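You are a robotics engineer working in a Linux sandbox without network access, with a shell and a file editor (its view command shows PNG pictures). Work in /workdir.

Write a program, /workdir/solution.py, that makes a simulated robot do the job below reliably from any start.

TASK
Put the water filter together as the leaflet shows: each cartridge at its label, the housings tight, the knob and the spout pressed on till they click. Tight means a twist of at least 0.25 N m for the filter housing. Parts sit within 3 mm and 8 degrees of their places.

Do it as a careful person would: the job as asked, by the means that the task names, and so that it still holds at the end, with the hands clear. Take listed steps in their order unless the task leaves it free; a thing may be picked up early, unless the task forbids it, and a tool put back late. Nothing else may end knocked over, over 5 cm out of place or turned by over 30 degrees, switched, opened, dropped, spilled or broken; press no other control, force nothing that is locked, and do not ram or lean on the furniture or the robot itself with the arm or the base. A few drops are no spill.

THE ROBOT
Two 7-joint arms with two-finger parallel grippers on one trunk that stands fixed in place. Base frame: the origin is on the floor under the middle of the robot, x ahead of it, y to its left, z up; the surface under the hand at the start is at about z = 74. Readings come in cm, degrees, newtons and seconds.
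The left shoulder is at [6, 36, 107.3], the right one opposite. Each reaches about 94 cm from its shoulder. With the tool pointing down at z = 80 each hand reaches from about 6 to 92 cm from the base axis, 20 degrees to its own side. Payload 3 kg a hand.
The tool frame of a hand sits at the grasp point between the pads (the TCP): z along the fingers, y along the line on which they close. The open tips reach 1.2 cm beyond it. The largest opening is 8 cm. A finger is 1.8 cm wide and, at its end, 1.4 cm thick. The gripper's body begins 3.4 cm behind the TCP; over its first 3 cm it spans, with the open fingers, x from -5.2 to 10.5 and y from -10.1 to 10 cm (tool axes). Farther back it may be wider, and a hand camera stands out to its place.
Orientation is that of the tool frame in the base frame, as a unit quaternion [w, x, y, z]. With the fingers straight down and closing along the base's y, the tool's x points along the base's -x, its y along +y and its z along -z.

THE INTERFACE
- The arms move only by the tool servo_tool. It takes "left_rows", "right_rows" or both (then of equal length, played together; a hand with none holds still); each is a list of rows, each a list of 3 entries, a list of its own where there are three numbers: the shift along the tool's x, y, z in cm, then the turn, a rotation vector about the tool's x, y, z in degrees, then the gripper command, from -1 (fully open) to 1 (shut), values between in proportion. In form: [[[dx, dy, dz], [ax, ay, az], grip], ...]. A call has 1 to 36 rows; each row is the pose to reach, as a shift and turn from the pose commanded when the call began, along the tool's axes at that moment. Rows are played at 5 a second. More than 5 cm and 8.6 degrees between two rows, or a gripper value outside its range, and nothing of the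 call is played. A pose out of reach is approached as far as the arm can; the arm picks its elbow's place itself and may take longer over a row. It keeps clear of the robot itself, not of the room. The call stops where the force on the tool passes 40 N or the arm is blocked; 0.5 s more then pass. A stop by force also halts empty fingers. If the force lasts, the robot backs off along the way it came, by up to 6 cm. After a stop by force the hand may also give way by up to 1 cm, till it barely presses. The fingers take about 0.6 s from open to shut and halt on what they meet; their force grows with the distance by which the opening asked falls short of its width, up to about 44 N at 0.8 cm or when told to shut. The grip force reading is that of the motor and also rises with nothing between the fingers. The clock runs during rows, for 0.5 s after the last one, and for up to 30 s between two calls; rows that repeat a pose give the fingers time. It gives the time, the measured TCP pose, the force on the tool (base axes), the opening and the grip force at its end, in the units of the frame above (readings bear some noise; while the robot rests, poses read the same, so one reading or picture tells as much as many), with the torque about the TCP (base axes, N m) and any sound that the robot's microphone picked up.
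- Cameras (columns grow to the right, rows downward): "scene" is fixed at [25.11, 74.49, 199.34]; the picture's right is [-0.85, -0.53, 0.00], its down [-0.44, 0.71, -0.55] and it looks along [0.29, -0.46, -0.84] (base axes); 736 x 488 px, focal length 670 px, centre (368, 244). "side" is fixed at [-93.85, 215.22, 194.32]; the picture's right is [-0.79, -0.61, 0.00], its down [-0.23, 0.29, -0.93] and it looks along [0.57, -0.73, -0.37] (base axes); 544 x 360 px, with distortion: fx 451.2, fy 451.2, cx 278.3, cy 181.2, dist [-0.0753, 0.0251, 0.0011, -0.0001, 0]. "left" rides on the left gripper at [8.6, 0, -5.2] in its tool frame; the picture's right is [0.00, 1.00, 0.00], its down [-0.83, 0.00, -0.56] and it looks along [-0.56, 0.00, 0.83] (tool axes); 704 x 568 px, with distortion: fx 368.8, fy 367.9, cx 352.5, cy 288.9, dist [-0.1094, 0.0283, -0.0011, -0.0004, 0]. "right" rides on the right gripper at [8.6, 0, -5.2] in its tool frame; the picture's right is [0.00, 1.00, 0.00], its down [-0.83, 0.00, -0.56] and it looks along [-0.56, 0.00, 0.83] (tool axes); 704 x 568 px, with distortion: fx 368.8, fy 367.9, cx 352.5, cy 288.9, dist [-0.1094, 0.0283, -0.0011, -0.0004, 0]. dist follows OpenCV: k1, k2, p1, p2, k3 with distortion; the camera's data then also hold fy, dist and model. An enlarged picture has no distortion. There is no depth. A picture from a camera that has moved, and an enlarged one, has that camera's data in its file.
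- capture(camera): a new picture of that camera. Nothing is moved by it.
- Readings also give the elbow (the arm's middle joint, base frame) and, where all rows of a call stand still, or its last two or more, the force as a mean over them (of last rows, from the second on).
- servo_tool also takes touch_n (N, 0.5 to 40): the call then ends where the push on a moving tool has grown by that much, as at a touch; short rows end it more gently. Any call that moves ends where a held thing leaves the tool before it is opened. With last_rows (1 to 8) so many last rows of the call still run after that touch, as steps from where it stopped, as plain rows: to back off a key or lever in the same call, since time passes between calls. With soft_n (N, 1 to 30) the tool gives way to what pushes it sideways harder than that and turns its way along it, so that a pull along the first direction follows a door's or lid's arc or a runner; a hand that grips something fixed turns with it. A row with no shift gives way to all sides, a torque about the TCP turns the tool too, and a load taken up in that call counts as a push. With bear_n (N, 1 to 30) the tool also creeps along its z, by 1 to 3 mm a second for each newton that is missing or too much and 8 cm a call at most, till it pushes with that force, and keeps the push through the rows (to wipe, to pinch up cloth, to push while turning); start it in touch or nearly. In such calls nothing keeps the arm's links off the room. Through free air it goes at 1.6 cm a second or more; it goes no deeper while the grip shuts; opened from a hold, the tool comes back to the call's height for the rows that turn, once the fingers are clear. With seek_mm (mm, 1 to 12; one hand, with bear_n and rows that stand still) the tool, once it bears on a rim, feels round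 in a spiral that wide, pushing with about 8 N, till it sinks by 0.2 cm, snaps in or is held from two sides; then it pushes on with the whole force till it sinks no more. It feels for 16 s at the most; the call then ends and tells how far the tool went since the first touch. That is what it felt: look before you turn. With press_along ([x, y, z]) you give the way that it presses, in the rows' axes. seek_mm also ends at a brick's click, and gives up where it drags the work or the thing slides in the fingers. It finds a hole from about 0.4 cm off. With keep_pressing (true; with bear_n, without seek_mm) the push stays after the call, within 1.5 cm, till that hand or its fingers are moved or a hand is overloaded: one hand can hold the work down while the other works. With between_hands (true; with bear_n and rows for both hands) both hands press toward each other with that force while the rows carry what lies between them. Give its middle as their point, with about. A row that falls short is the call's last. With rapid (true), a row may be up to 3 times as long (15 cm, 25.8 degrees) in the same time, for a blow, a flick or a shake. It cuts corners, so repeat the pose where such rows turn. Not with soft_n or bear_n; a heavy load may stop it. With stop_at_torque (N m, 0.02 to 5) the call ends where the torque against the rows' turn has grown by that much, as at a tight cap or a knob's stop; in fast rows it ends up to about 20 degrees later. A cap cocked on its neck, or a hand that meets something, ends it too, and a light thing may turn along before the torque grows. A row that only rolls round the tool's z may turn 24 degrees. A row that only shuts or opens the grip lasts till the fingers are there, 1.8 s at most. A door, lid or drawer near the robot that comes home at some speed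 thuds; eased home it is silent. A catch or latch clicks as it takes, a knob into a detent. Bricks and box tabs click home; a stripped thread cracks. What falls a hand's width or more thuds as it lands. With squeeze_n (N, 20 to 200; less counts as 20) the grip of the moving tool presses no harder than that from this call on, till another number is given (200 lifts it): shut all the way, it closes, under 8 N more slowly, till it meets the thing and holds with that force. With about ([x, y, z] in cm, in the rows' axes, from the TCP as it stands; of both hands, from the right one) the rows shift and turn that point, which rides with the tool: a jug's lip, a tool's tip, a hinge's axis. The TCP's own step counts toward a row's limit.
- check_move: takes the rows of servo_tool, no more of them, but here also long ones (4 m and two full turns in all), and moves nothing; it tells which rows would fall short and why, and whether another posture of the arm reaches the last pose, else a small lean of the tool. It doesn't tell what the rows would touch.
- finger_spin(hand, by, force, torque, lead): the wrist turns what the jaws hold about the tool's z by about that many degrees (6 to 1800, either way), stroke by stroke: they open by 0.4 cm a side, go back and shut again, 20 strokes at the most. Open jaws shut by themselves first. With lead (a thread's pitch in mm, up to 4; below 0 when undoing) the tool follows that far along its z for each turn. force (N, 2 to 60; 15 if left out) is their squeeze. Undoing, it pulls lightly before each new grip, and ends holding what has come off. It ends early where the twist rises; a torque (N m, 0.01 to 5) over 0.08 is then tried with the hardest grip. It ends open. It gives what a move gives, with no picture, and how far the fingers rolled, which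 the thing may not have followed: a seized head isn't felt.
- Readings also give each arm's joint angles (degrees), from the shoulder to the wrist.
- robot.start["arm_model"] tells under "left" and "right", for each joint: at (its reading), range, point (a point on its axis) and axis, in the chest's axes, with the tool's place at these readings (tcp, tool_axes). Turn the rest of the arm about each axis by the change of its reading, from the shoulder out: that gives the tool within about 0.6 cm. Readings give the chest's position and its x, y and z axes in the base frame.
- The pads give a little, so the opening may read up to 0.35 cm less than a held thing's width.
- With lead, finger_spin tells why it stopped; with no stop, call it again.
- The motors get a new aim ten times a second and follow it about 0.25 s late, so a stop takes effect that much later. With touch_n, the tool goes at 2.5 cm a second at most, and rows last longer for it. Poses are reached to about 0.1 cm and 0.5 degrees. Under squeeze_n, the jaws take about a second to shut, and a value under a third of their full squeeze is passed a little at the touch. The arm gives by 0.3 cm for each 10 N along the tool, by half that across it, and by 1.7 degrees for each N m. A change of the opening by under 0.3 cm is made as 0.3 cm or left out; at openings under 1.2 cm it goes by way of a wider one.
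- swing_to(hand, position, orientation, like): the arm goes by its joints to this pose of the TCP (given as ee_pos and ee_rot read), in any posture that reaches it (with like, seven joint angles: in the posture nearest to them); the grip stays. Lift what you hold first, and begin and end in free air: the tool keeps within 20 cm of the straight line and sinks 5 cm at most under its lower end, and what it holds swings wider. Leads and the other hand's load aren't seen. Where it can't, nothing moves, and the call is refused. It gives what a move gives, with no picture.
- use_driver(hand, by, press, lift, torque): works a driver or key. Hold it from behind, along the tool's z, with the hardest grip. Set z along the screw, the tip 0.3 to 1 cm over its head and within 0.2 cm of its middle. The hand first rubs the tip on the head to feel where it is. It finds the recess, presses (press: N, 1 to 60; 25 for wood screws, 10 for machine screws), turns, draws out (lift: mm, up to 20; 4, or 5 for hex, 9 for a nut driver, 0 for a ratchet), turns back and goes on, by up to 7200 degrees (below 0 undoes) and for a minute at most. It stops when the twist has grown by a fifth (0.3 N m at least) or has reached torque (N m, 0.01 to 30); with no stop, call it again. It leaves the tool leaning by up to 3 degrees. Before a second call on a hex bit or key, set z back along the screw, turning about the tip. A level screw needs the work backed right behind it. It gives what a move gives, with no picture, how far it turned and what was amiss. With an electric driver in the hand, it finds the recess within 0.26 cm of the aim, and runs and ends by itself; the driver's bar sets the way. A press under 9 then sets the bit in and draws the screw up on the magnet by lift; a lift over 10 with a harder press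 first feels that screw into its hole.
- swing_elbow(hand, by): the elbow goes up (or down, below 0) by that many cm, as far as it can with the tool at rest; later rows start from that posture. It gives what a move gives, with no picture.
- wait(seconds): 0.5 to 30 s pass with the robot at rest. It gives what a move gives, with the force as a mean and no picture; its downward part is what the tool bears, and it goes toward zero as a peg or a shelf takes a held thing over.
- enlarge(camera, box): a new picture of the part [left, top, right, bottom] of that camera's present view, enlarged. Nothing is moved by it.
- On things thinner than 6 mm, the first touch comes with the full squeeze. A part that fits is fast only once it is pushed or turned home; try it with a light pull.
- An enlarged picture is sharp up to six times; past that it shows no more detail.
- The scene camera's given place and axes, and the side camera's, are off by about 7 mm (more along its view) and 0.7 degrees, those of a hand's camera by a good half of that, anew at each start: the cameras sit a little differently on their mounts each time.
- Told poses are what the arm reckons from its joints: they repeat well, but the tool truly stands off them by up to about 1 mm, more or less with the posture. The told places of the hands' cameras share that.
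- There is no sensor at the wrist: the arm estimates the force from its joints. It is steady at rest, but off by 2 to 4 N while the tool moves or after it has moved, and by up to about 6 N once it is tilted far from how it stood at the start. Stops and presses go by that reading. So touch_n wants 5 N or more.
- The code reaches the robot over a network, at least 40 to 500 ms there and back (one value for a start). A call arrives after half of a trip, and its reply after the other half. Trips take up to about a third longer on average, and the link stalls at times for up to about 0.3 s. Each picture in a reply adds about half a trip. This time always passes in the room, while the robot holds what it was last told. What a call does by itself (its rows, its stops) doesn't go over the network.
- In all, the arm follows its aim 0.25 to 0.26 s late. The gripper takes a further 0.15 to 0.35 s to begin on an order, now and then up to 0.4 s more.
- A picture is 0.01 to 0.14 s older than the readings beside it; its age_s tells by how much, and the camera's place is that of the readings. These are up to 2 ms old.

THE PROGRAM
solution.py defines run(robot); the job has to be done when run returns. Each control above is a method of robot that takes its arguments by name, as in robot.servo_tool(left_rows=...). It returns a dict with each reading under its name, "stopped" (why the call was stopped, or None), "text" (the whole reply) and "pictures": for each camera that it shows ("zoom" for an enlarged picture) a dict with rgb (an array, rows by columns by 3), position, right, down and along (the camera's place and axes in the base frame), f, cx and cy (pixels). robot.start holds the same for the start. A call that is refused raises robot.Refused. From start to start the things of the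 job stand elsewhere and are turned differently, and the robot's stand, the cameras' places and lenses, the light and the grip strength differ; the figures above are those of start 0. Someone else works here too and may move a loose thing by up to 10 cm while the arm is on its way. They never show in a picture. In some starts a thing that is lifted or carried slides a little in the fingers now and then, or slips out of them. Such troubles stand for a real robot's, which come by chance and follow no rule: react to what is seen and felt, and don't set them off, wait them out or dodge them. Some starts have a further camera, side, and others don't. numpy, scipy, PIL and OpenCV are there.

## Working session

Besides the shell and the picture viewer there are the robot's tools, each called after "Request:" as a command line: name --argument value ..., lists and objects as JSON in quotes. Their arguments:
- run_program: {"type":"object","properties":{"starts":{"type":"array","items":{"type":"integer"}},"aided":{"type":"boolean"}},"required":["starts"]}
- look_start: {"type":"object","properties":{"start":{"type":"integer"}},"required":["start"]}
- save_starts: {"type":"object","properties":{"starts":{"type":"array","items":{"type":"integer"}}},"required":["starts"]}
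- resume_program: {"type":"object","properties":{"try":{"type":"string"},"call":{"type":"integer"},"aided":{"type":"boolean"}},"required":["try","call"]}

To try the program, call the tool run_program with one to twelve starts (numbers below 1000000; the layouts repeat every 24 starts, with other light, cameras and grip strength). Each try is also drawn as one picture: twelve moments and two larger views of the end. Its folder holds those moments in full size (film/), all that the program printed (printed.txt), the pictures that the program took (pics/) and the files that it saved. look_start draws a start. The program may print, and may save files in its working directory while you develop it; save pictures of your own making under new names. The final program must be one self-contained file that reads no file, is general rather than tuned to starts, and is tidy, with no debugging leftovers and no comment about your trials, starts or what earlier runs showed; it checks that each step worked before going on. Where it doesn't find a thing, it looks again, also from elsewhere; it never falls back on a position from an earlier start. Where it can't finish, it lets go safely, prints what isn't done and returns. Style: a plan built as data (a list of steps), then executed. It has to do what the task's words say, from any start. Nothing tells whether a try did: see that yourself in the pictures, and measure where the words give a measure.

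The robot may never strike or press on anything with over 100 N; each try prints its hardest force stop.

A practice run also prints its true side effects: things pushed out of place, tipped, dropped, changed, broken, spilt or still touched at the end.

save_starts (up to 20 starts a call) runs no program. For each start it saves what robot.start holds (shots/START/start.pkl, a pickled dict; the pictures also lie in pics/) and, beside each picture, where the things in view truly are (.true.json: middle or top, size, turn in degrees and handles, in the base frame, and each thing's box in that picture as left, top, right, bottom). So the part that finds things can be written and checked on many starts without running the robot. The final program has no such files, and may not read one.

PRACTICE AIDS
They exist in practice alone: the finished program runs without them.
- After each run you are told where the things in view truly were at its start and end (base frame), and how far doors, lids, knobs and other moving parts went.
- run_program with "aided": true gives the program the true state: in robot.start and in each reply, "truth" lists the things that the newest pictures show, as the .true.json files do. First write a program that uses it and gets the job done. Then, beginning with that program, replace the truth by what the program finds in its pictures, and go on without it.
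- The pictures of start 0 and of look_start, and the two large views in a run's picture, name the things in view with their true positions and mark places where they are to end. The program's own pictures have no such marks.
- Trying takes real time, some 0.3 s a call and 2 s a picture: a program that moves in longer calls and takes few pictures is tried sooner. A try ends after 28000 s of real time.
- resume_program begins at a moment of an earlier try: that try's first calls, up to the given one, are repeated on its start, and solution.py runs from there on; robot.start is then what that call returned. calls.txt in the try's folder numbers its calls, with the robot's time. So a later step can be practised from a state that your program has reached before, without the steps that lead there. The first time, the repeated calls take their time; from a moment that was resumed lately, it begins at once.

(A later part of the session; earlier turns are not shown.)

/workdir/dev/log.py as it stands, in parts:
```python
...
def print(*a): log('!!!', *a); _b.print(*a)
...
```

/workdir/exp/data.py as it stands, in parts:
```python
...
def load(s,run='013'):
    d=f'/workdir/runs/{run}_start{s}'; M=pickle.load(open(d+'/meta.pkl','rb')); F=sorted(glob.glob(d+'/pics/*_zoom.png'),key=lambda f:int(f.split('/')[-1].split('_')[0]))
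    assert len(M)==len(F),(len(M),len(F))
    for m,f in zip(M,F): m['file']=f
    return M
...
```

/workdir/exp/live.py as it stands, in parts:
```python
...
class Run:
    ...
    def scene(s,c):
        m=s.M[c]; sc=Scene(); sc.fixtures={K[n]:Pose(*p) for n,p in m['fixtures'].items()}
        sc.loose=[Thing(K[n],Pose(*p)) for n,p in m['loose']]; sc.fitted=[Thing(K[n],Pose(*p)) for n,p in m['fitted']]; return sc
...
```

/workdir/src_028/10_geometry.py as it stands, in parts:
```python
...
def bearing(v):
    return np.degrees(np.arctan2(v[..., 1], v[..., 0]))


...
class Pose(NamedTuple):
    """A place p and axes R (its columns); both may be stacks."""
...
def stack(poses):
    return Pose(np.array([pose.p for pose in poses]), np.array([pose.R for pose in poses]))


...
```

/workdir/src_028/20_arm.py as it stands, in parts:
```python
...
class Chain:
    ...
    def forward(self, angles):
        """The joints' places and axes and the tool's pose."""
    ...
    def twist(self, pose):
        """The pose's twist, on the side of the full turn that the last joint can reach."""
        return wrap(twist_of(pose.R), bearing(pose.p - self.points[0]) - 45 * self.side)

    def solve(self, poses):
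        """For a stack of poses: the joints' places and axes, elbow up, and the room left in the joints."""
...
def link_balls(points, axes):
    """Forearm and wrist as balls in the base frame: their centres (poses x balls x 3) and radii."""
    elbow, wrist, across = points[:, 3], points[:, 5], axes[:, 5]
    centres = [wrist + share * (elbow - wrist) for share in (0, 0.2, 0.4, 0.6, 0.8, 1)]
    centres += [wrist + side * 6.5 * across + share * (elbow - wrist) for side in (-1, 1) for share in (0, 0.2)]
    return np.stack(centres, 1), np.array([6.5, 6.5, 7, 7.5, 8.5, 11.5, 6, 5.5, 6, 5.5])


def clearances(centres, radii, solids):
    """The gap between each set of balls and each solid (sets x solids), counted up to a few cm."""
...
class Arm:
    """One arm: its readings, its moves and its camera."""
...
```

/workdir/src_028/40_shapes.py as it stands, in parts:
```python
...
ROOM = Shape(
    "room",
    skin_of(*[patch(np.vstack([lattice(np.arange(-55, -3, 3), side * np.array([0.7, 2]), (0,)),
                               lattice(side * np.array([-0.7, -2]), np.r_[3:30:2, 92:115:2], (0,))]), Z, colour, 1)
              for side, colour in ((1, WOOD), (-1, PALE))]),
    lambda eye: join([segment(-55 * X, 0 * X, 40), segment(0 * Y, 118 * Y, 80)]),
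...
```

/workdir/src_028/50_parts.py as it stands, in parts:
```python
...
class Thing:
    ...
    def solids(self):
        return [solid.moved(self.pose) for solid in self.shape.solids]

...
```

View /workdir/v/a.png

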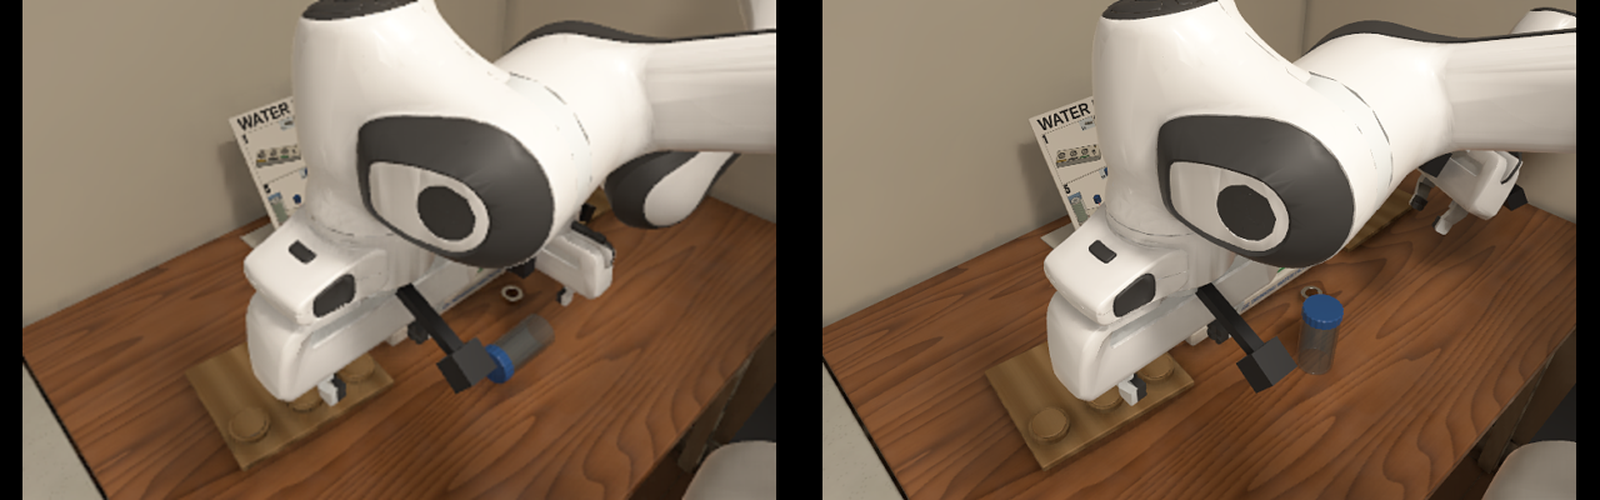

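```bash
cd /workdir/exp; cat > t20.py <<'EOF'
from live import *
class FR: pass
def arms(s):
    r=FR(); r.start=pickle.load(open(f'/workdir/shots/{(s)%24}/start.pkl','rb')); return [Arm(r,'left'),Arm(r,'right')]
if __name__=='__main__':
  R=Run('028_start32'); sc=R.scene([c for c in R.M if c>385][0]); print('room',sc.fixtures[ROOM].p, bearing(sc.fixtures[ROOM].R[:,0]))
  a=arms(32)[1]; ch=a.chain; print(ch.low,ch.high)
  for c,m in R.M.items():
    if 385<c<640 and m['hand']=='right': p=Pose(*m['pose']); print(c,p.p,'tw %.0f'%ch.twist(p),'z',p.R[:,2], end=' '); pts,ax,room=ch.solve(stack([p])); print('elbow',pts[0,3],'wrist',pts[0,5],'gap %.1f'%clearances(*link_balls(pts,ax),sc.solids()).min())
  for q in ([-6,37,37,141,-39,-30,-16],[14,24,32,138,15,-2,-52],[0,32,12,73,-3,92,11],[-6,15,42,94,-5,82,37]):
    pts,ax,tool=ch.forward(np.array([q],float)); p2,a2,room=ch.solve(tool); print(q,'tool',tool.p[0],'elbow',pts[0,3],'wrist',pts[0,5],'model elbow',p2[0,3],room)
  print(Run('028_start27').scene(480).fixtures[ROOM].p)
EOF
python3 t20.py; grep -A3 -E "^ *(99|10[0-3])[0-9] .*(confirm|move)" ../runs/028_start32/log.txt | cut -c1-200 | head -20
```

```text
room [103.1  -56.13  74.  ] 0.08304846443347996
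[-164.  -99. -164.    6. -164.  -33. -209.] [164.  99. 164. 174. 164. 179. 119.]
386 [63.05  8.15 95.9 ] tw 0 z [-0.07  0.   -1.  ] elbow [ 27.07 -20.09 126.52] wrist [ 57.47   2.91 117.04] gap 5.0
389 [65.3   5.89 95.95] tw 90 z [ 0.   -0.07 -1.  ] elbow [ 27.45 -20.39 126.34] wrist [ 58.31   2.04 116.97] gap 5.0
392 [ 79.15 -40.71  89.26] tw 0 z [-0.08 -0.   -1.  ] elbow [ 34.71 -37.82 122.76] wrist [ 71.97 -40.18 110.56] gap 4.3
395 [ 81.41 -38.42  89.24] tw -90 z [ 0.01  0.07 -1.  ] elbow [ 35.17 -37.38 121.92] wrist [ 72.52 -39.11 109.88] gap 5.0
428 [ 56.38  -4.11 112.42] tw -0 z [-0.16 -0.01 -0.99] elbow [ 18.52 -28.52 136.52] wrist [ 52.16  -8.39 134.09] gap 5.0
431 [ 55.65 -25.26 113.48] tw 0 z [-0.25  0.   -0.97] elbow [ 13.95 -34.45 138.94] wrist [ 52.36 -26.92 135.66] gap 5.0
434 [ 56.12 -20.31 108.14] tw -45 z [-0.03  0.02 -1.  ] elbow [ 12.   -34.19 139.35] wrist [ 48.27 -23.21 129.01] gap 5.0
437 [ 55.29 -23.44 108.62] tw 35 z [-0.06 -0.03 -1.  ] elbow [ 11.23 -34.64 139.51] wrist [ 48.07 -25.02 129.85] gap 5.0
441 [ 70.54 -25.25 106.19] tw 0 z [-0.28  0.   -0.96] elbow [ 29.13 -32.48 130.09] wrist [ 67.92 -26.54 128.48] gap 5.0
444 [ 46.21 -15.25 111.53] tw -0 z [-0.44 -0.   -0.9 ] elbow [ 12.17 -33.41 139.26] wrist [ 48.02 -18.35 133.73] gap 5.0
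447 [ 79.1  -40.65  89.13] tw -0 z [-0.08  0.   -1.  ] elbow [ 34.7  -37.8  122.77] wrist [ 71.92 -40.13 110.43] gap 4.4
450 [ 81.51 -43.14  89.25] tw 90 z [ 0.   -0.07 -1.  ] elbow [ 35.29 -38.31 121.55] wrist [ 72.66 -41.28 109.84] gap 3.2
482 [ 56.3   -4.06 112.71] tw 0 z [-0.16  0.   -0.99] elbow [ 18.44 -28.59 136.57] wrist [ 52.11  -8.48 134.36] gap 5.0
485 [ 55.59 -25.2  113.43] tw -0 z [-0.25 -0.   -0.97] elbow [ 13.96 -34.43 138.93] wrist [ 52.35 -26.82 135.62] gap 5.0
488 [ 56.1  -20.32 108.19] tw -45 z [-0.03  0.03 -1.  ] elbow [ 11.89 -34.24 139.37] wrist [ 48.19 -23.36 129.02] gap 5.0
491 [ 55.27 -23.4  108.69] tw 35 z [-0.06 -0.05 -1.  ] elbow [ 11.22 -34.61 139.51] wrist [ 48.02 -24.75 129.93] gap 5.0
494 [ 70.45 -25.31 106.06] tw -0 z [-0.28  0.01 -0.96] elbow [ 29.07 -32.55 130.16] wrist [ 67.87 -26.71 128.35] gap 5.0
497 [ 46.13 -15.2  111.59] tw -0 z [-0.44 -0.   -0.9 ] elbow [ 12.08 -33.45 139.28] wrist [ 47.93 -18.38 133.78] gap 5.0
500 [ 79.17 -40.73  89.2 ] tw 0 z [-0.08  0.   -1.  ] elbow [ 34.73 -37.84 122.71] wrist [ 71.99 -40.22 110.5 ] gap 4.3
503 [ 81.31 -43.1   89.24] tw 90 z [ 0.01 -0.08 -1.  ] elbow [ 35.15 -38.28 121.85] wrist [ 72.41 -41.21 109.8 ] gap 3.3
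535 [ 56.33  -4.07 112.69] tw -0 z [-0.16 -0.   -0.99] elbow [ 18.45 -28.56 136.56] wrist [ 52.11  -8.43 134.34] gap 5.0
538 [ 55.65 -25.22 113.44] tw 0 z [-0.25  0.01 -0.97] elbow [ 13.94 -34.46 138.94] wrist [ 52.36 -26.98 135.61] gap 5.0
541 [ 56.1  -20.38 108.13] tw -45 z [-0.02  0.02 -1.  ] elbow [ 11.89 -34.22 139.37] wrist [ 48.14 -23.25 128.96] gap 5.0
544 [ 55.34 -23.39 108.64] tw 35 z [-0.07 -0.04 -1.  ] elbow [ 11.39 -34.59 139.48] wrist [ 48.23 -24.89 129.92] gap 5.0
548 [ 70.39 -25.19 106.19] tw -0 z [-0.28 -0.   -0.96] elbow [ 28.96 -32.44 130.25] wrist [ 67.73 -26.42 128.48] gap 5.0
551 [ 46.2  -15.31 111.57] tw 0 z [-0.44  0.   -0.9 ] elbow [ 12.11 -33.47 139.28] wrist [ 48.03 -18.57 133.74] gap 5.0
554 [ 79.13 -40.74  89.39] tw 0 z [-0.07  0.   -1.  ] elbow [ 34.65 -37.86 122.87] wrist [ 71.91 -40.26 110.68] gap 4.2
557 [ 81.38 -38.52  89.19] tw -90 z [-0.    0.07 -1.  ] elbow [ 35.24 -37.4  121.78] wrist [ 72.64 -39.15 109.9 ] gap 5.0
589 [ 56.25  -4.01 112.69] tw 0 z [-0.16 -0.   -0.99] elbow [ 18.41 -28.56 136.57] wrist [ 52.03  -8.37 134.34] gap 5.0
592 [ 55.6  -25.22 113.43] tw -0 z [-0.24  0.   -0.97] elbow [ 13.87 -34.45 138.96] wrist [ 52.27 -26.89 135.6 ] gap 5.0
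595 [ 56.09 -20.33 108.12] tw -45 z [-0.02  0.03 -1.  ] elbow [ 11.84 -34.24 139.38] wrist [ 48.09 -23.32 128.92] gap 5.0
598 [ 55.3  -23.46 108.69] tw 35 z [-0.07 -0.04 -1.  ] elbow [ 11.4  -34.59 139.48] wrist [ 48.26 -24.89 129.99] gap 5.0
602 [ 70.43 -25.29 106.25] tw 0 z [-0.28  0.   -0.96] elbow [ 29.06 -32.5  130.16] wrist [ 67.85 -26.58 128.55] gap 5.0
605 [ 46.15 -15.13 111.44] tw -0 z [-0.44  0.   -0.9 ] elbow [ 12.03 -33.47 139.29] wrist [ 47.86 -18.4  133.62] gap 5.0
608 [ 79.2  -40.69  89.24] tw 0 z [-0.07 -0.   -1.  ] elbow [ 34.7  -37.8  122.78] wrist [ 71.93 -40.13 110.51] gap 4.4
611 [ 81.39 -38.49  89.21] tw -90 z [ 0.    0.07 -1.  ] elbow [ 35.23 -37.42 121.8 ] wrist [ 72.62 -39.18 109.91] gap 5.0
617 [ 79.91 -42.13  83.56] tw 71 z [ 0.23  0.28 -0.93] elbow [ 34.38 -39.65 123.04] wrist [ 67.46 -43.55 102.23] gap 2.1
631 [42.63 -0.37 84.38] tw -30 z [-0.81  0.48 -0.34] elbow [ 30.04 -24.68 126.29] wrist [ 55.13 -12.38  98.7 ] gap 5.0
[-6, 37, 37, 141, -39, -30, -16] tool [45.23  4.17 87.6 ] elbow [ 30.67 -33.6  128.57] wrist [ 37.23 -15.78  94.19] model elbow [ 18.54 -24.36 135.12] [31.77]
[14, 24, 32, 138, 15, -2, -52] tool [45.24  4.7  85.51] elbow [ 23.62 -27.1  133.32] wrist [ 34.37  -7.04 101.32] model elbow [ 18.33 -21.54 133.86] [12.31]
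[0, 32, 12, 73, -3, 92, 11] tool [ 70.49 -25.34 105.95] elbow [ 29.59 -34.29 129.82] wrist [ 68.18 -27.15 128.25] model elbow [ 29.29 -32.51 129.92] [35.]
[-6, 15, 42, 94, -5, 82, 37] tool [ 56.33  -3.94 112.58] elbow [ 20.6  -31.98 136.23] wrist [ 52.5   -9.17 134.12] model elbow [ 18.38 -28.56 136.59] [56.]
[103.05 -61.23  74.  ]
 1000 c605    fit track_base base [567, 570, 573] share 0.94 moved [ 0. -0.  0.] [-0.    0.   -0.01] at [65.01  4.75 77.5 ] TRUE d [ 0.09 -0.05 -0.4 ] tilt 0 yaw -96.0 yaw -96.3
 1000 c605    fit judged_spout spout [567, 570, 573] share 0.54 moved [-0.03 -0.06 -0.01] [ 0.13 -1.21 -1.19] at [ 65.03 -35.47  83.29] TRUE d [ 0.17 -0.11 -0.01] tilt 1 yaw -90.0 yaw -91.2
 1000 c605  parts (4 s cpu, total 160)
 1000 c605       housing [ 74.83 -18.84  78.05] tilt 90 TRUE d [ 0.27 -0.16 -0.15] tilt 90 yaw 144.0
 1000 c605       housing [ 81.39 -40.77  76.85] tilt 90 TRUE d [ 0.11 -0.13  0.05] tilt 89 yaw 69.0
--
 1000 c605    move set_down right housing [ 81.39 -40.77  76.85] cost 8.4 pick[tw 71 lean 21] put[tw -30 lean 70] [42.65 -0.38 81.39] 4.2s
 1021 c611    track housing [ 81.33 -40.81  76.85] tilt 90 TRUE d [ 0.17 -0.09  0.05] tilt 89 yaw 69.0 1.2s
 1021 c611    move set_down right housing [ 81.33 -40.81  76.85] cost 8.4 pick[tw 71 lean 21] put[tw -30 lean 70] [42.65 -0.38 81.39] 2.5s
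 1031 c614       swing_elbow right [-10.  46.   5.  86.  17.  41. -54.] 
 1034 c616       swing_elbow right [-20.  48.  16.  89.  13.  35. -91.] 
 1034 c617    fit confirm housing [617] share 0.54 moved [ 0.06 -0.01  0.  ] [-0.    0.   -0.44] at [ 81.39 -40.82  76.85] TRUE d [ 0.11 -0.08  0.05] tilt 89 yaw 69.0 
 1037 c618       servo r {'touch_n': 9} [ 80.47 -42.31  79.11] F [-0.5, 0.5, 1.6] w 7.2 gf 0.0 
 1039 c619       servo r {'touch_n': 7} [ 80.72 -42.59  77.58] F [-0.8, -0.3, 1.2] w 7.2 gf 0.0 
 1042 c621       servo r {'squeeze_n': 40} [ 80.67 -42.46  77.58] F [-0.4, 0.5, 0.6] w 5.49 gf 35.6 
```

```bash
cd /workdir; wc -l src/*.py; cat build.sh
```

```text
   19 src/00_head.py
  130 src/10_geometry.py
  320 src/20_arm.py
  292 src/30_vision.py
   73 src/40_shapes.py
  204 src/50_parts.py
  145 src/60_scene.py
  228 src/70_planning.py
  143 src/80_fitting.py
  282 src/90_job.py
 1836 total
#!/bin/bash
# usage: build.sh [dev tail files]
cd /workdir; cat src/*.py > lib.py; cat lib.py "$@" > solution.py
```

```bash
cd /workdir; cat src/00_head.py src/10_geometry.py src/20_arm.py
```

```text
"""Puts the three-stage water filter together as its leaflet shows.

The hand cameras are calibrated on the base's labels, the table is surveyed, and the steps of
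PLAN are carried out in order. Each part is found, stood upright if need be, fitted and looked
at again. Lengths are in cm, angles in degrees and forces in N, all in the robot's base frame.
"""
import re
from contextlib import suppress
from copy import copy
from dataclasses import dataclass
from functools import cached_property, partial
from itertools import groupby, islice, permutations, product
from typing import Callable, NamedTuple

import cv2
import numpy as np
from scipy.ndimage import gaussian_filter1d
from scipy.spatial.transform import Rotation


# ------------------------------------------------------------------------------------ geometry

X, Y, Z = np.eye(3)
DOWN = np.diag([-1.0, 1.0, -1.0])


class Setback(Exception):
    """A step did not go as planned; it may work after a new look."""


def length(v):
    return np.linalg.norm(v, axis=-1)


def unit(v):
    return v / np.maximum(length(v), 1e-9)[..., None]


def turn(vector):
    """The rotation matrix of a rotation vector."""
    return Rotation.from_rotvec(vector, degrees=True).as_matrix()


def turn_vector(matrix):
    return Rotation.from_matrix(matrix).as_rotvec(degrees=True)


def angle_between(a, b):
    return np.degrees(np.arctan2(length(np.cross(a, b)), np.sum(a * b, axis=-1)))


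def swing(a, b):
    """The shortest rotation that takes direction a to direction b."""
    return turn(unit(np.cross(a, b) + 1e-8 * X) * angle_between(a, b))


def heading(degrees):
    return np.array([np.cos(np.radians(degrees)), np.sin(np.radians(degrees)), 0.0])


def bearing(v):
    return np.degrees(np.arctan2(v[..., 1], v[..., 0]))


def wrap(degrees, middle=0.0):
    return (degrees - middle + 180) % 360 - 180 + middle


def lattice(*axes):
    return np.array(list(product(*axes)), float)


class Pose(NamedTuple):
    """A place p and axes R (its columns); both may be stacks."""
    p: np.ndarray
    R: np.ndarray

    def place(self, local):
        return self.p + np.asarray(local, float) @ self.R.T

    def local(self, points):
        return (points - self.p) @ self.R

    def times(self, other):
        return Pose(self.place(other.p), self.R @ other.R)

    def inverse(self):
        return Pose(-self.p @ self.R, self.R.T)

    def shifted(self, shift):
        return Pose(self.p + shift, self.R)

    def item(self, index):
        return Pose(self.p[index], self.R[index])

    def nudged(self, change):
        """Shifted and turned along its own axes by six numbers."""
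        return self.times(Pose(change[:3], turn(change[3:6])))


def level(x, y, z, yaw=0.0):
    return Pose(np.array([x, y, z], float), turn(yaw * Z))


def stack(poses):
    return Pose(np.array([pose.p for pose in poses]), np.array([pose.R for pose in poses]))


class Cylinder(NamedTuple):
    centre: np.ndarray
    axis: np.ndarray
    radius: float
    half: float

    def moved(self, pose):
        return Cylinder(pose.place(self.centre), pose.R @ self.axis, self.radius, self.half)

    def distance(self, points):
        offset = points - self.centre
        along = offset @ self.axis
        side = np.sqrt(np.maximum((offset ** 2).sum(-1) - along ** 2, 0)) - self.radius
        end = np.abs(along) - self.half
        return np.hypot(np.maximum(side, 0), np.maximum(end, 0)) + np.minimum(np.maximum(side, end), 0)


class Box(NamedTuple):
    pose: Pose
    half: tuple

    def moved(self, pose):
        return Box(pose.times(self.pose), self.half)

    def distance(self, points):
        out = np.abs(self.pose.local(points)) - self.half
        return length(np.maximum(out, 0)) + np.minimum(out.max(-1), 0)


def block(low, high):
    low, high = np.array(low, float), np.array(high, float)
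    return Box(level(*(low + high) / 2), (high - low) / 2)


def post(foot, radius, height):
    return Cylinder(np.array(foot, float) + height / 2 * Z, Z, radius, height / 2)


def rod(start, end, radius):
    return Cylinder((start + end) / 2, unit(end - start), radius, length(end - start) / 2)


# ---------------------------------------------------------------------------------------- arms

FULL_OPENING = 8.0
TIP = 1.2
CAMERA_PLACE = np.array([8.6, 0.0, -5.2])
CAMERA_LEAN = 34.2
REST_POSTURE = [0, -47, 0, 158, 0, 69, 0]


def finger_balls(opening):
    """Both fingers as balls (x, y, z, radius) in the tool's axes; a radius includes its margin."""
    balls = []
    for z, x, side, share in product(np.linspace(TIP, -3.4, 7), (-0.9, 0, 0.9), (-1, 1), (0, 0.5, 1)):
        thickness = np.interp(-z, (0.9, 2.5), (1.5, 2.7))
        balls.append((x, side * (opening / 2 + share * thickness), z, 0.08 if z > -1 else 0.25))
    return np.array(balls)


def body_balls():
    """The gripper's body, its camera and the wrist's last link."""
    across = np.linspace(-9.5, 9.5, 13)
    return np.vstack([
        lattice((-1.3, 0, 1.3), across, (-4.2,), (1.3,)),
        lattice((-1.2, 1.2), across * 0.93, (-6.2, -9.2), (2.1,)),
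        lattice((-4.6,), (-1.2, 0, 1.2), (-4.7, -6.2, -7.6), (1.3,)),
        lattice((8.7, 10.1), (-0.7, 0.7), (-6.0, -7.4), (1.6,)),
        [(7, 0, -7.8, 1.6), (5, 0, -8.8, 1.6)],
        lattice((0,), (-6.5, 6.5), (-12.5,), (4.2,)),
        lattice((0,), (0,), (-13, -17, -21, -25), (5.5,)),
    ])


BODY_BALLS = body_balls()


def twist_of(R):
    """The tool's turn about the vertical, counted from fingers down with the camera behind."""
    quaternion = Rotation.from_matrix(R @ DOWN).as_quat()
    return np.degrees(2 * np.arctan2(quaternion[..., 2], quaternion[..., 3]))


def tool_axes(twist, pitch=0.0):
    """Fingers down, turned by twist, their tips swung away from the camera's side by pitch."""
    return turn(twist * Z) @ turn(-pitch * Y) @ DOWN


def viewpoint(target, distance, twist, slant):
    """The tool's pose from which its camera sees target, slanted from the vertical along twist."""
    R = tool_axes(twist, slant - CAMERA_LEAN)
    return Pose(target - R @ (CAMERA_PLACE + distance * turn(-CAMERA_LEAN * Y) @ Z), R)


class Chain:
    """An arm's kinematics, for many poses at once. The left arm mirrors the right one."""

    def __init__(self, start, name):
        self.side = 1 if name == "left" else -1
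        model = start["arm_model"][name]
        chest = Pose(np.array(start["chest position"]), np.array(start["chest axes"]).T)
        self.at = np.array(model["at"])
        self.low, self.high = np.array(model["range"]).T
        self.points = chest.place(model["point"])
        self.axes = unit(np.array(model["axis"]) @ chest.R.T)
        self.tool = chest.times(Pose(np.array(model["tcp"]), np.array(model["tool_axes"]).T))

    def forward(self, angles):
        """The joints' places and axes and the tool's pose."""
        R, shift = np.tile(np.eye(3), (len(angles), 1, 1)), np.zeros((len(angles), 3))
        points, axes = [], []
        for point, axis, change in zip(self.points, self.axes, (angles - self.at).T):
            points.append(R @ point + shift)
            axes.append(R @ axis)
            R = R @ turn(np.outer(change, axis))
            shift = points[-1] - R @ point
        return np.stack(points, 1), np.stack(axes, 1), Pose(R @ self.tool.p + shift, R @ self.tool.R)

    def twist(self, pose):
        """The pose's twist, on the side of the full turn that the last joint can reach."""
        return wrap(twist_of(pose.R), bearing(pose.p - self.points[0]) - 45 * self.side)

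    def solve(self, poses):
        """For a stack of poses: the joints' places and axes, elbow up, and the room left in the joints."""
        facing = bearing(poses.p - self.points[0])
        angles = np.tile([0.0, 25, 0, 110, 0, 45, 0], (len(facing), 1))
        angles[:, 0], angles[:, 6] = -self.side * facing, self.side * (self.twist(poses) - facing)
        weights = np.array([1, 1, 0.15, 1, 1, 1, 1])
        for _ in range(16):
            points, axes, tool = self.forward(angles)
            error = np.hstack([(poses.p - tool.p) / 30, np.radians(turn_vector(poses.R @ tool.R.transpose(0, 2, 1)))])
            columns = np.concatenate([np.cross(axes, tool.p[:, None] - points) / 30, axes], 2) * weights[:, None]
            normal = columns.transpose(0, 2, 1) @ columns + 1e-3 * np.eye(6)
            change = np.degrees((columns @ np.linalg.solve(normal, error[..., None]))[..., 0]) * weights
            change *= np.minimum(1, 25 / (np.abs(change).max(1, keepdims=True) + 1e-9))
            angles = np.clip(angles + change, self.low, self.high)
        room = np.minimum(angles - self.low, self.high - angles)
        room[:, 3], room[:, 5] = angles[:, 3] - 38, angles[:, 5] + 5
        return points, axes, np.where(length(error) < 0.01, room.min(1), -1.0)


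def link_balls(points, axes):
    """Forearm and wrist as balls in the base frame: their centres (poses x balls x 3) and radii."""
    elbow, wrist, across = points[:, 3], points[:, 5], axes[:, 5]
    centres = [wrist + share * (elbow - wrist) for share in (0, 0.2, 0.4, 0.6, 0.8, 1)]
    centres += [wrist + side * 6.5 * across + share * (elbow - wrist) for side in (-1, 1) for share in (0, 0.2)]
    return np.stack(centres, 1), np.array([6.5, 6.5, 7, 7.5, 8.5, 11.5, 6, 5.5, 6, 5.5])


def clearances(centres, radii, solids):
    """The gap between each set of balls and each solid (sets x solids), counted up to a few cm."""
    middle = centres.mean(1)
    extent = (length(centres - middle[:, None]) + radii).max(1)
    gaps = np.full((len(centres), len(solids)), 5.0)
    for k, solid in enumerate(solids):
        near = solid.distance(middle) < extent + 3
        if near.any():
            gaps[near, k] = (solid.distance(centres[near]) - radii).min(1)
    return gaps


def carried(poses, balls):
    """Balls that ride with the tool, at each of its poses."""
    return poses.p[:, None] + balls[:, :3] @ poses.R.transpose(0, 2, 1), balls[:, 3]


def tip_depth(R):
    """How high the tool stands over a floor that its fingertips just clear."""
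    return np.abs(R[2]) @ (0.9, 0, TIP) + 0.12


def way_up(R):
    """The way up that keeps a thing midway between the fingers."""
    return unit(Z - R[..., 2:, 1] * R[..., 1])


class Arm:
    """One arm: its readings, its moves and its camera."""

    def __init__(self, robot, name):
        self.robot, self.name = robot, name
        self.chain = Chain(robot.start, name)
        self.side = self.chain.side
        self.reply = robot.start
        self.opening = FULL_OPENING
        self.held = self.source = None
        self.mount = np.zeros(6)
        self.white = None
        self.clicked = False
        self.shunned = []

    def read(self, what):
        return self.reply[f"{self.name}_{what}"]

    @property
    def pose(self):
        w, x, y, z = self.read("ee_rot")
        return Pose(np.array(self.read("ee_pos")), Rotation.from_quat([x, y, z, w]).as_matrix())

    @property
    def width(self):
        return self.read("gripper_width")

    @property
    def lost_hold(self):
        return "left the tool" in (self.reply["stopped"] or "")

    def order(self, control, **arguments):
        try:
            self.reply = getattr(self.robot, control)(**arguments)
        except self.robot.Refused as refusal:
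            raise Setback(f"the {self.name} arm refused a move: {refusal}") from None
        self.clicked |= bool(re.search("heard.*(click|snap)", self.reply["text"]))

    def rows(self, poses):
        """The poses as rows; their turns count on past half a turn."""
        here, grip, rows, last = self.pose, float(np.clip(1 - self.opening / 4, -1, 1)), [], np.zeros(3)
        for pose in poses:
            vector = turn_vector(here.R.T @ pose.R)
            last = min(vector, vector - 360 * unit(vector), key=lambda option: length(option - last))
            rows.append([here.local(pose.p).tolist(), last.tolist(), grip])
        return {f"{self.name}_rows": rows}

    def play(self, poses, **options):
        """Plays poses as rows; tells whether the last one was reached without a stop."""
        for _ in range(len(poses) // 36 + 6):
            self.order("servo_tool", **self.rows(poses[:36]), **options)
            if self.lost_hold and not self.held:
                # A seal's light hold may be told as lost when it is not; a picture decides that later.
                poses = poses[length(stack(poses[:36]).p - self.pose.p).argmin():]
            elif self.reply["stopped"] or "out of reach" in self.reply["text"]:
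                break
            elif not (poses := poses[36:]):
                return True
        return False

    def between(self, start, goal, step, sweep):
        """Poses from start to goal; twist and lean change evenly, the way the wrist can go."""
        twists = [self.chain.twist(pose) for pose in (start, goal)]
        if length(turn_vector(start.R.T @ goal.R)) < 20:
            twists[1] = wrap(twists[1], twists[0])
        leans = [turn_vector(pose.R @ tool_axes(twist).T) for pose, twist in zip((start, goal), twists)]
        turning = np.hypot(twists[1] - twists[0], 1.2 * length(leans[1] - leans[0]))
        count = int(np.ceil(max(length(goal.p - start.p) / step, turning / sweep, 1)))
        return [Pose(start.p + share * (goal.p - start.p),
                     turn(leans[0] + share * (leans[1] - leans[0])) @ tool_axes(np.interp(share, (0, 1), twists)))
                for share in np.arange(1, count + 1) / count]

    def along(self, way, step, sweep):
        return [pose for start, goal in zip(way, way[1:]) for pose in self.between(start, goal, step, sweep)]

    def line(self, goal, step=2.0, **options):
        return self.play(self.between(self.pose, goal, step, 6) + [goal], **options)

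    def settle(self, goal):
        """Takes out what is left between the tool and its goal."""
        for _ in range(3):
            if length(self.pose.p - goal.p) > 0.055 or length(turn_vector(goal.R.T @ self.pose.R)) > 0.4:
                self.line(goal)

    def grip(self, opening, **options):
        self.opening = opening
        self.play([self.pose], **options)

    def look(self):
        height, width = self.robot.start["pictures"][self.name]["rgb"].shape[:2]
        return View(self.robot.enlarge(camera=self.name, box=[0, 0, width, height])["pictures"]["zoom"], self)

    def pause(self, seconds=0.5):
        self.order("wait", seconds=seconds)

    def reaches(self, way):
        """Asks the robot whether it can follow these poses from where it stands."""
        poses = self.along([self.pose] + way, 25, 30)
        return len(poses) <= 36 and "hand would fall short" not in self.robot.check_move(**self.rows(poses))["text"]

    def gaps(self, poses, solids, opening):
        """For a stack of poses: the gaps of the fingers and of the rest, and the joints' room."""
        points, axes, room = self.chain.solve(poses)
        fingers = clearances(*carried(poses, finger_balls(opening)), solids)
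        rest = np.minimum(clearances(*carried(poses, BODY_BALLS), solids), clearances(*link_balls(points, axes), solids))
        return fingers, rest, room

    def strain(self, poses, solids, opening, rises=(0,)):
        """How awkward each of a stack of poses is, and the way up from it; infinite for what can't be done."""
        cost = (angle_between(poses.R[:, :, 2], -Z) / 45) ** 2
        for pose in self.shunned:
            cost += 8 * ramp(length(turn_vector(poses.R @ pose.R.T)), 40, 10) * (length(poses.p - pose.p) < 8)
        for rise in rises:
            live = np.flatnonzero(cost < np.inf)
            if len(live):
                some = Pose(poses.p[live] + rise * way_up(poses.R[live]), poses.R[live])
                fingers, rest, room = self.gaps(some, solids, opening)
                tight = 2 * ramp(fingers, 0.7, 0) ** 2 + 3 * ramp(rest, 2.5, 0) ** 2
                cost[live] += np.where((np.minimum(fingers, rest).min(1) < 0) | (room < 4), np.inf,
                                       (tight.sum(1) + 4 * ramp(room, 30, 4) ** 2) / len(rises))
        return cost

    def route(self, start, goal, solids):
        """The lowest free way up, across and down, if need be by way of a place nearer the robot."""
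        def slack(poses):
            poses = stack(poses)
            fingers, rest, room = self.gaps(poses, solids, max(self.width, self.opening))
            load = clearances(*carried(poses, self.held.balls), solids) if self.held else fingers
            return np.where(room < 0, -9, np.minimum(np.minimum(fingers, load) - 1.2, rest - 0.7).min(1))

        allowed = np.minimum(slack([start, goal]) - 0.25, 0)
        if allowed[1] < -8:
            return None
        floor = min(start.p[2], goal.p[2])
        for least, detour, rise in product((0, max(allowed.min(), -0.9)), (None, 0.75, 0.55), (0, 3, 6, 10, 14, 19, 25, 32)):
            over = [Pose(np.append(pose.p[:2], max(pose.p[2], floor + rise)), pose.R) for pose in (start, goal)]
            middle = []
            if detour:
                hub = (over[0].p + over[1].p) / 2 * (1, 0.7, 1)
                hub[0] = max(detour * hub[0], 42)
                middle = [Pose(hub, start.R), Pose(hub, goal.R)]
            legs = [[start, over[0]], [over[0], *middle, over[1]], [over[1], goal]]
            limits = (allowed[0] if allowed[0] > -8 else -99, least, allowed[1])
            if all(slack(self.along(legs[k], 2.0, 8)).min() >= limits[k] for k in (1, 0, 2)):
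                return [over[0], *middle, over[1], goal]
        return None

    def travel(self, goal, solids, step=4.0):
        """Goes to goal through free air."""
        way = self.route(self.pose, goal, solids)
        if way is None or not self.reaches(way):
            self.shunned.append(goal)
            raise Setback(f"the {self.name} hand has no free way to {goal.p.round()}")
        poses = self.along([self.pose] + way, step, 7.5)
        while poses:
            fingers = stack([self.pose] + poses).R[:, :, 2]
            count = min(np.searchsorted(np.cumsum(angle_between(fingers[:-1], fingers[1:])), 24), 18)
            piece, poses = poses[:count], poses[count:]
            if not self.play(piece + piece[-1:]):
                raise Setback(f"the {self.name} hand was stopped on its way: {self.reply['stopped']}")
            self.raise_elbow()

    def raise_elbow(self):
        """Brings the elbow back up where a change of lean has swung it aside."""
        if length(self.read("elbow") - self.chain.solve(stack([self.pose]))[0][0, 3]) > 4:
            with suppress(Setback):
                self.order("swing_elbow", hand=self.name, by=10)

    def unwind(self):
        """Rolls the tool about its own z till its last joint is back in the middle of its turn."""
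        change = self.side * self.read("joint angles")[6]
        rolls = np.linspace(0, change, int(abs(change) / 15) + 2)
        self.play([self.pose.nudged(np.array([0, 0, 0, 0, 0, roll])) for roll in [*rolls[1:], change]])
        self.raise_elbow()

    def park(self, solids):
        place = Pose(np.array([36.0, self.side * 38, 108]), DOWN)
        if length(self.pose.p - place.p) > 1:
            with suppress(Setback):
                self.travel(place, solids)
            if length(self.pose.p - place.p) > 15:
                raise Setback(f"the {self.name} hand can't be drawn back")
            if length(self.pose.p - place.p) > 1 or np.abs(np.subtract(self.read("joint angles"), REST_POSTURE)).max() > 40:
                self.order("swing_to", hand=self.name, position=place.p.tolist(), orientation=[0, 0, 1, 0], like=REST_POSTURE)
```

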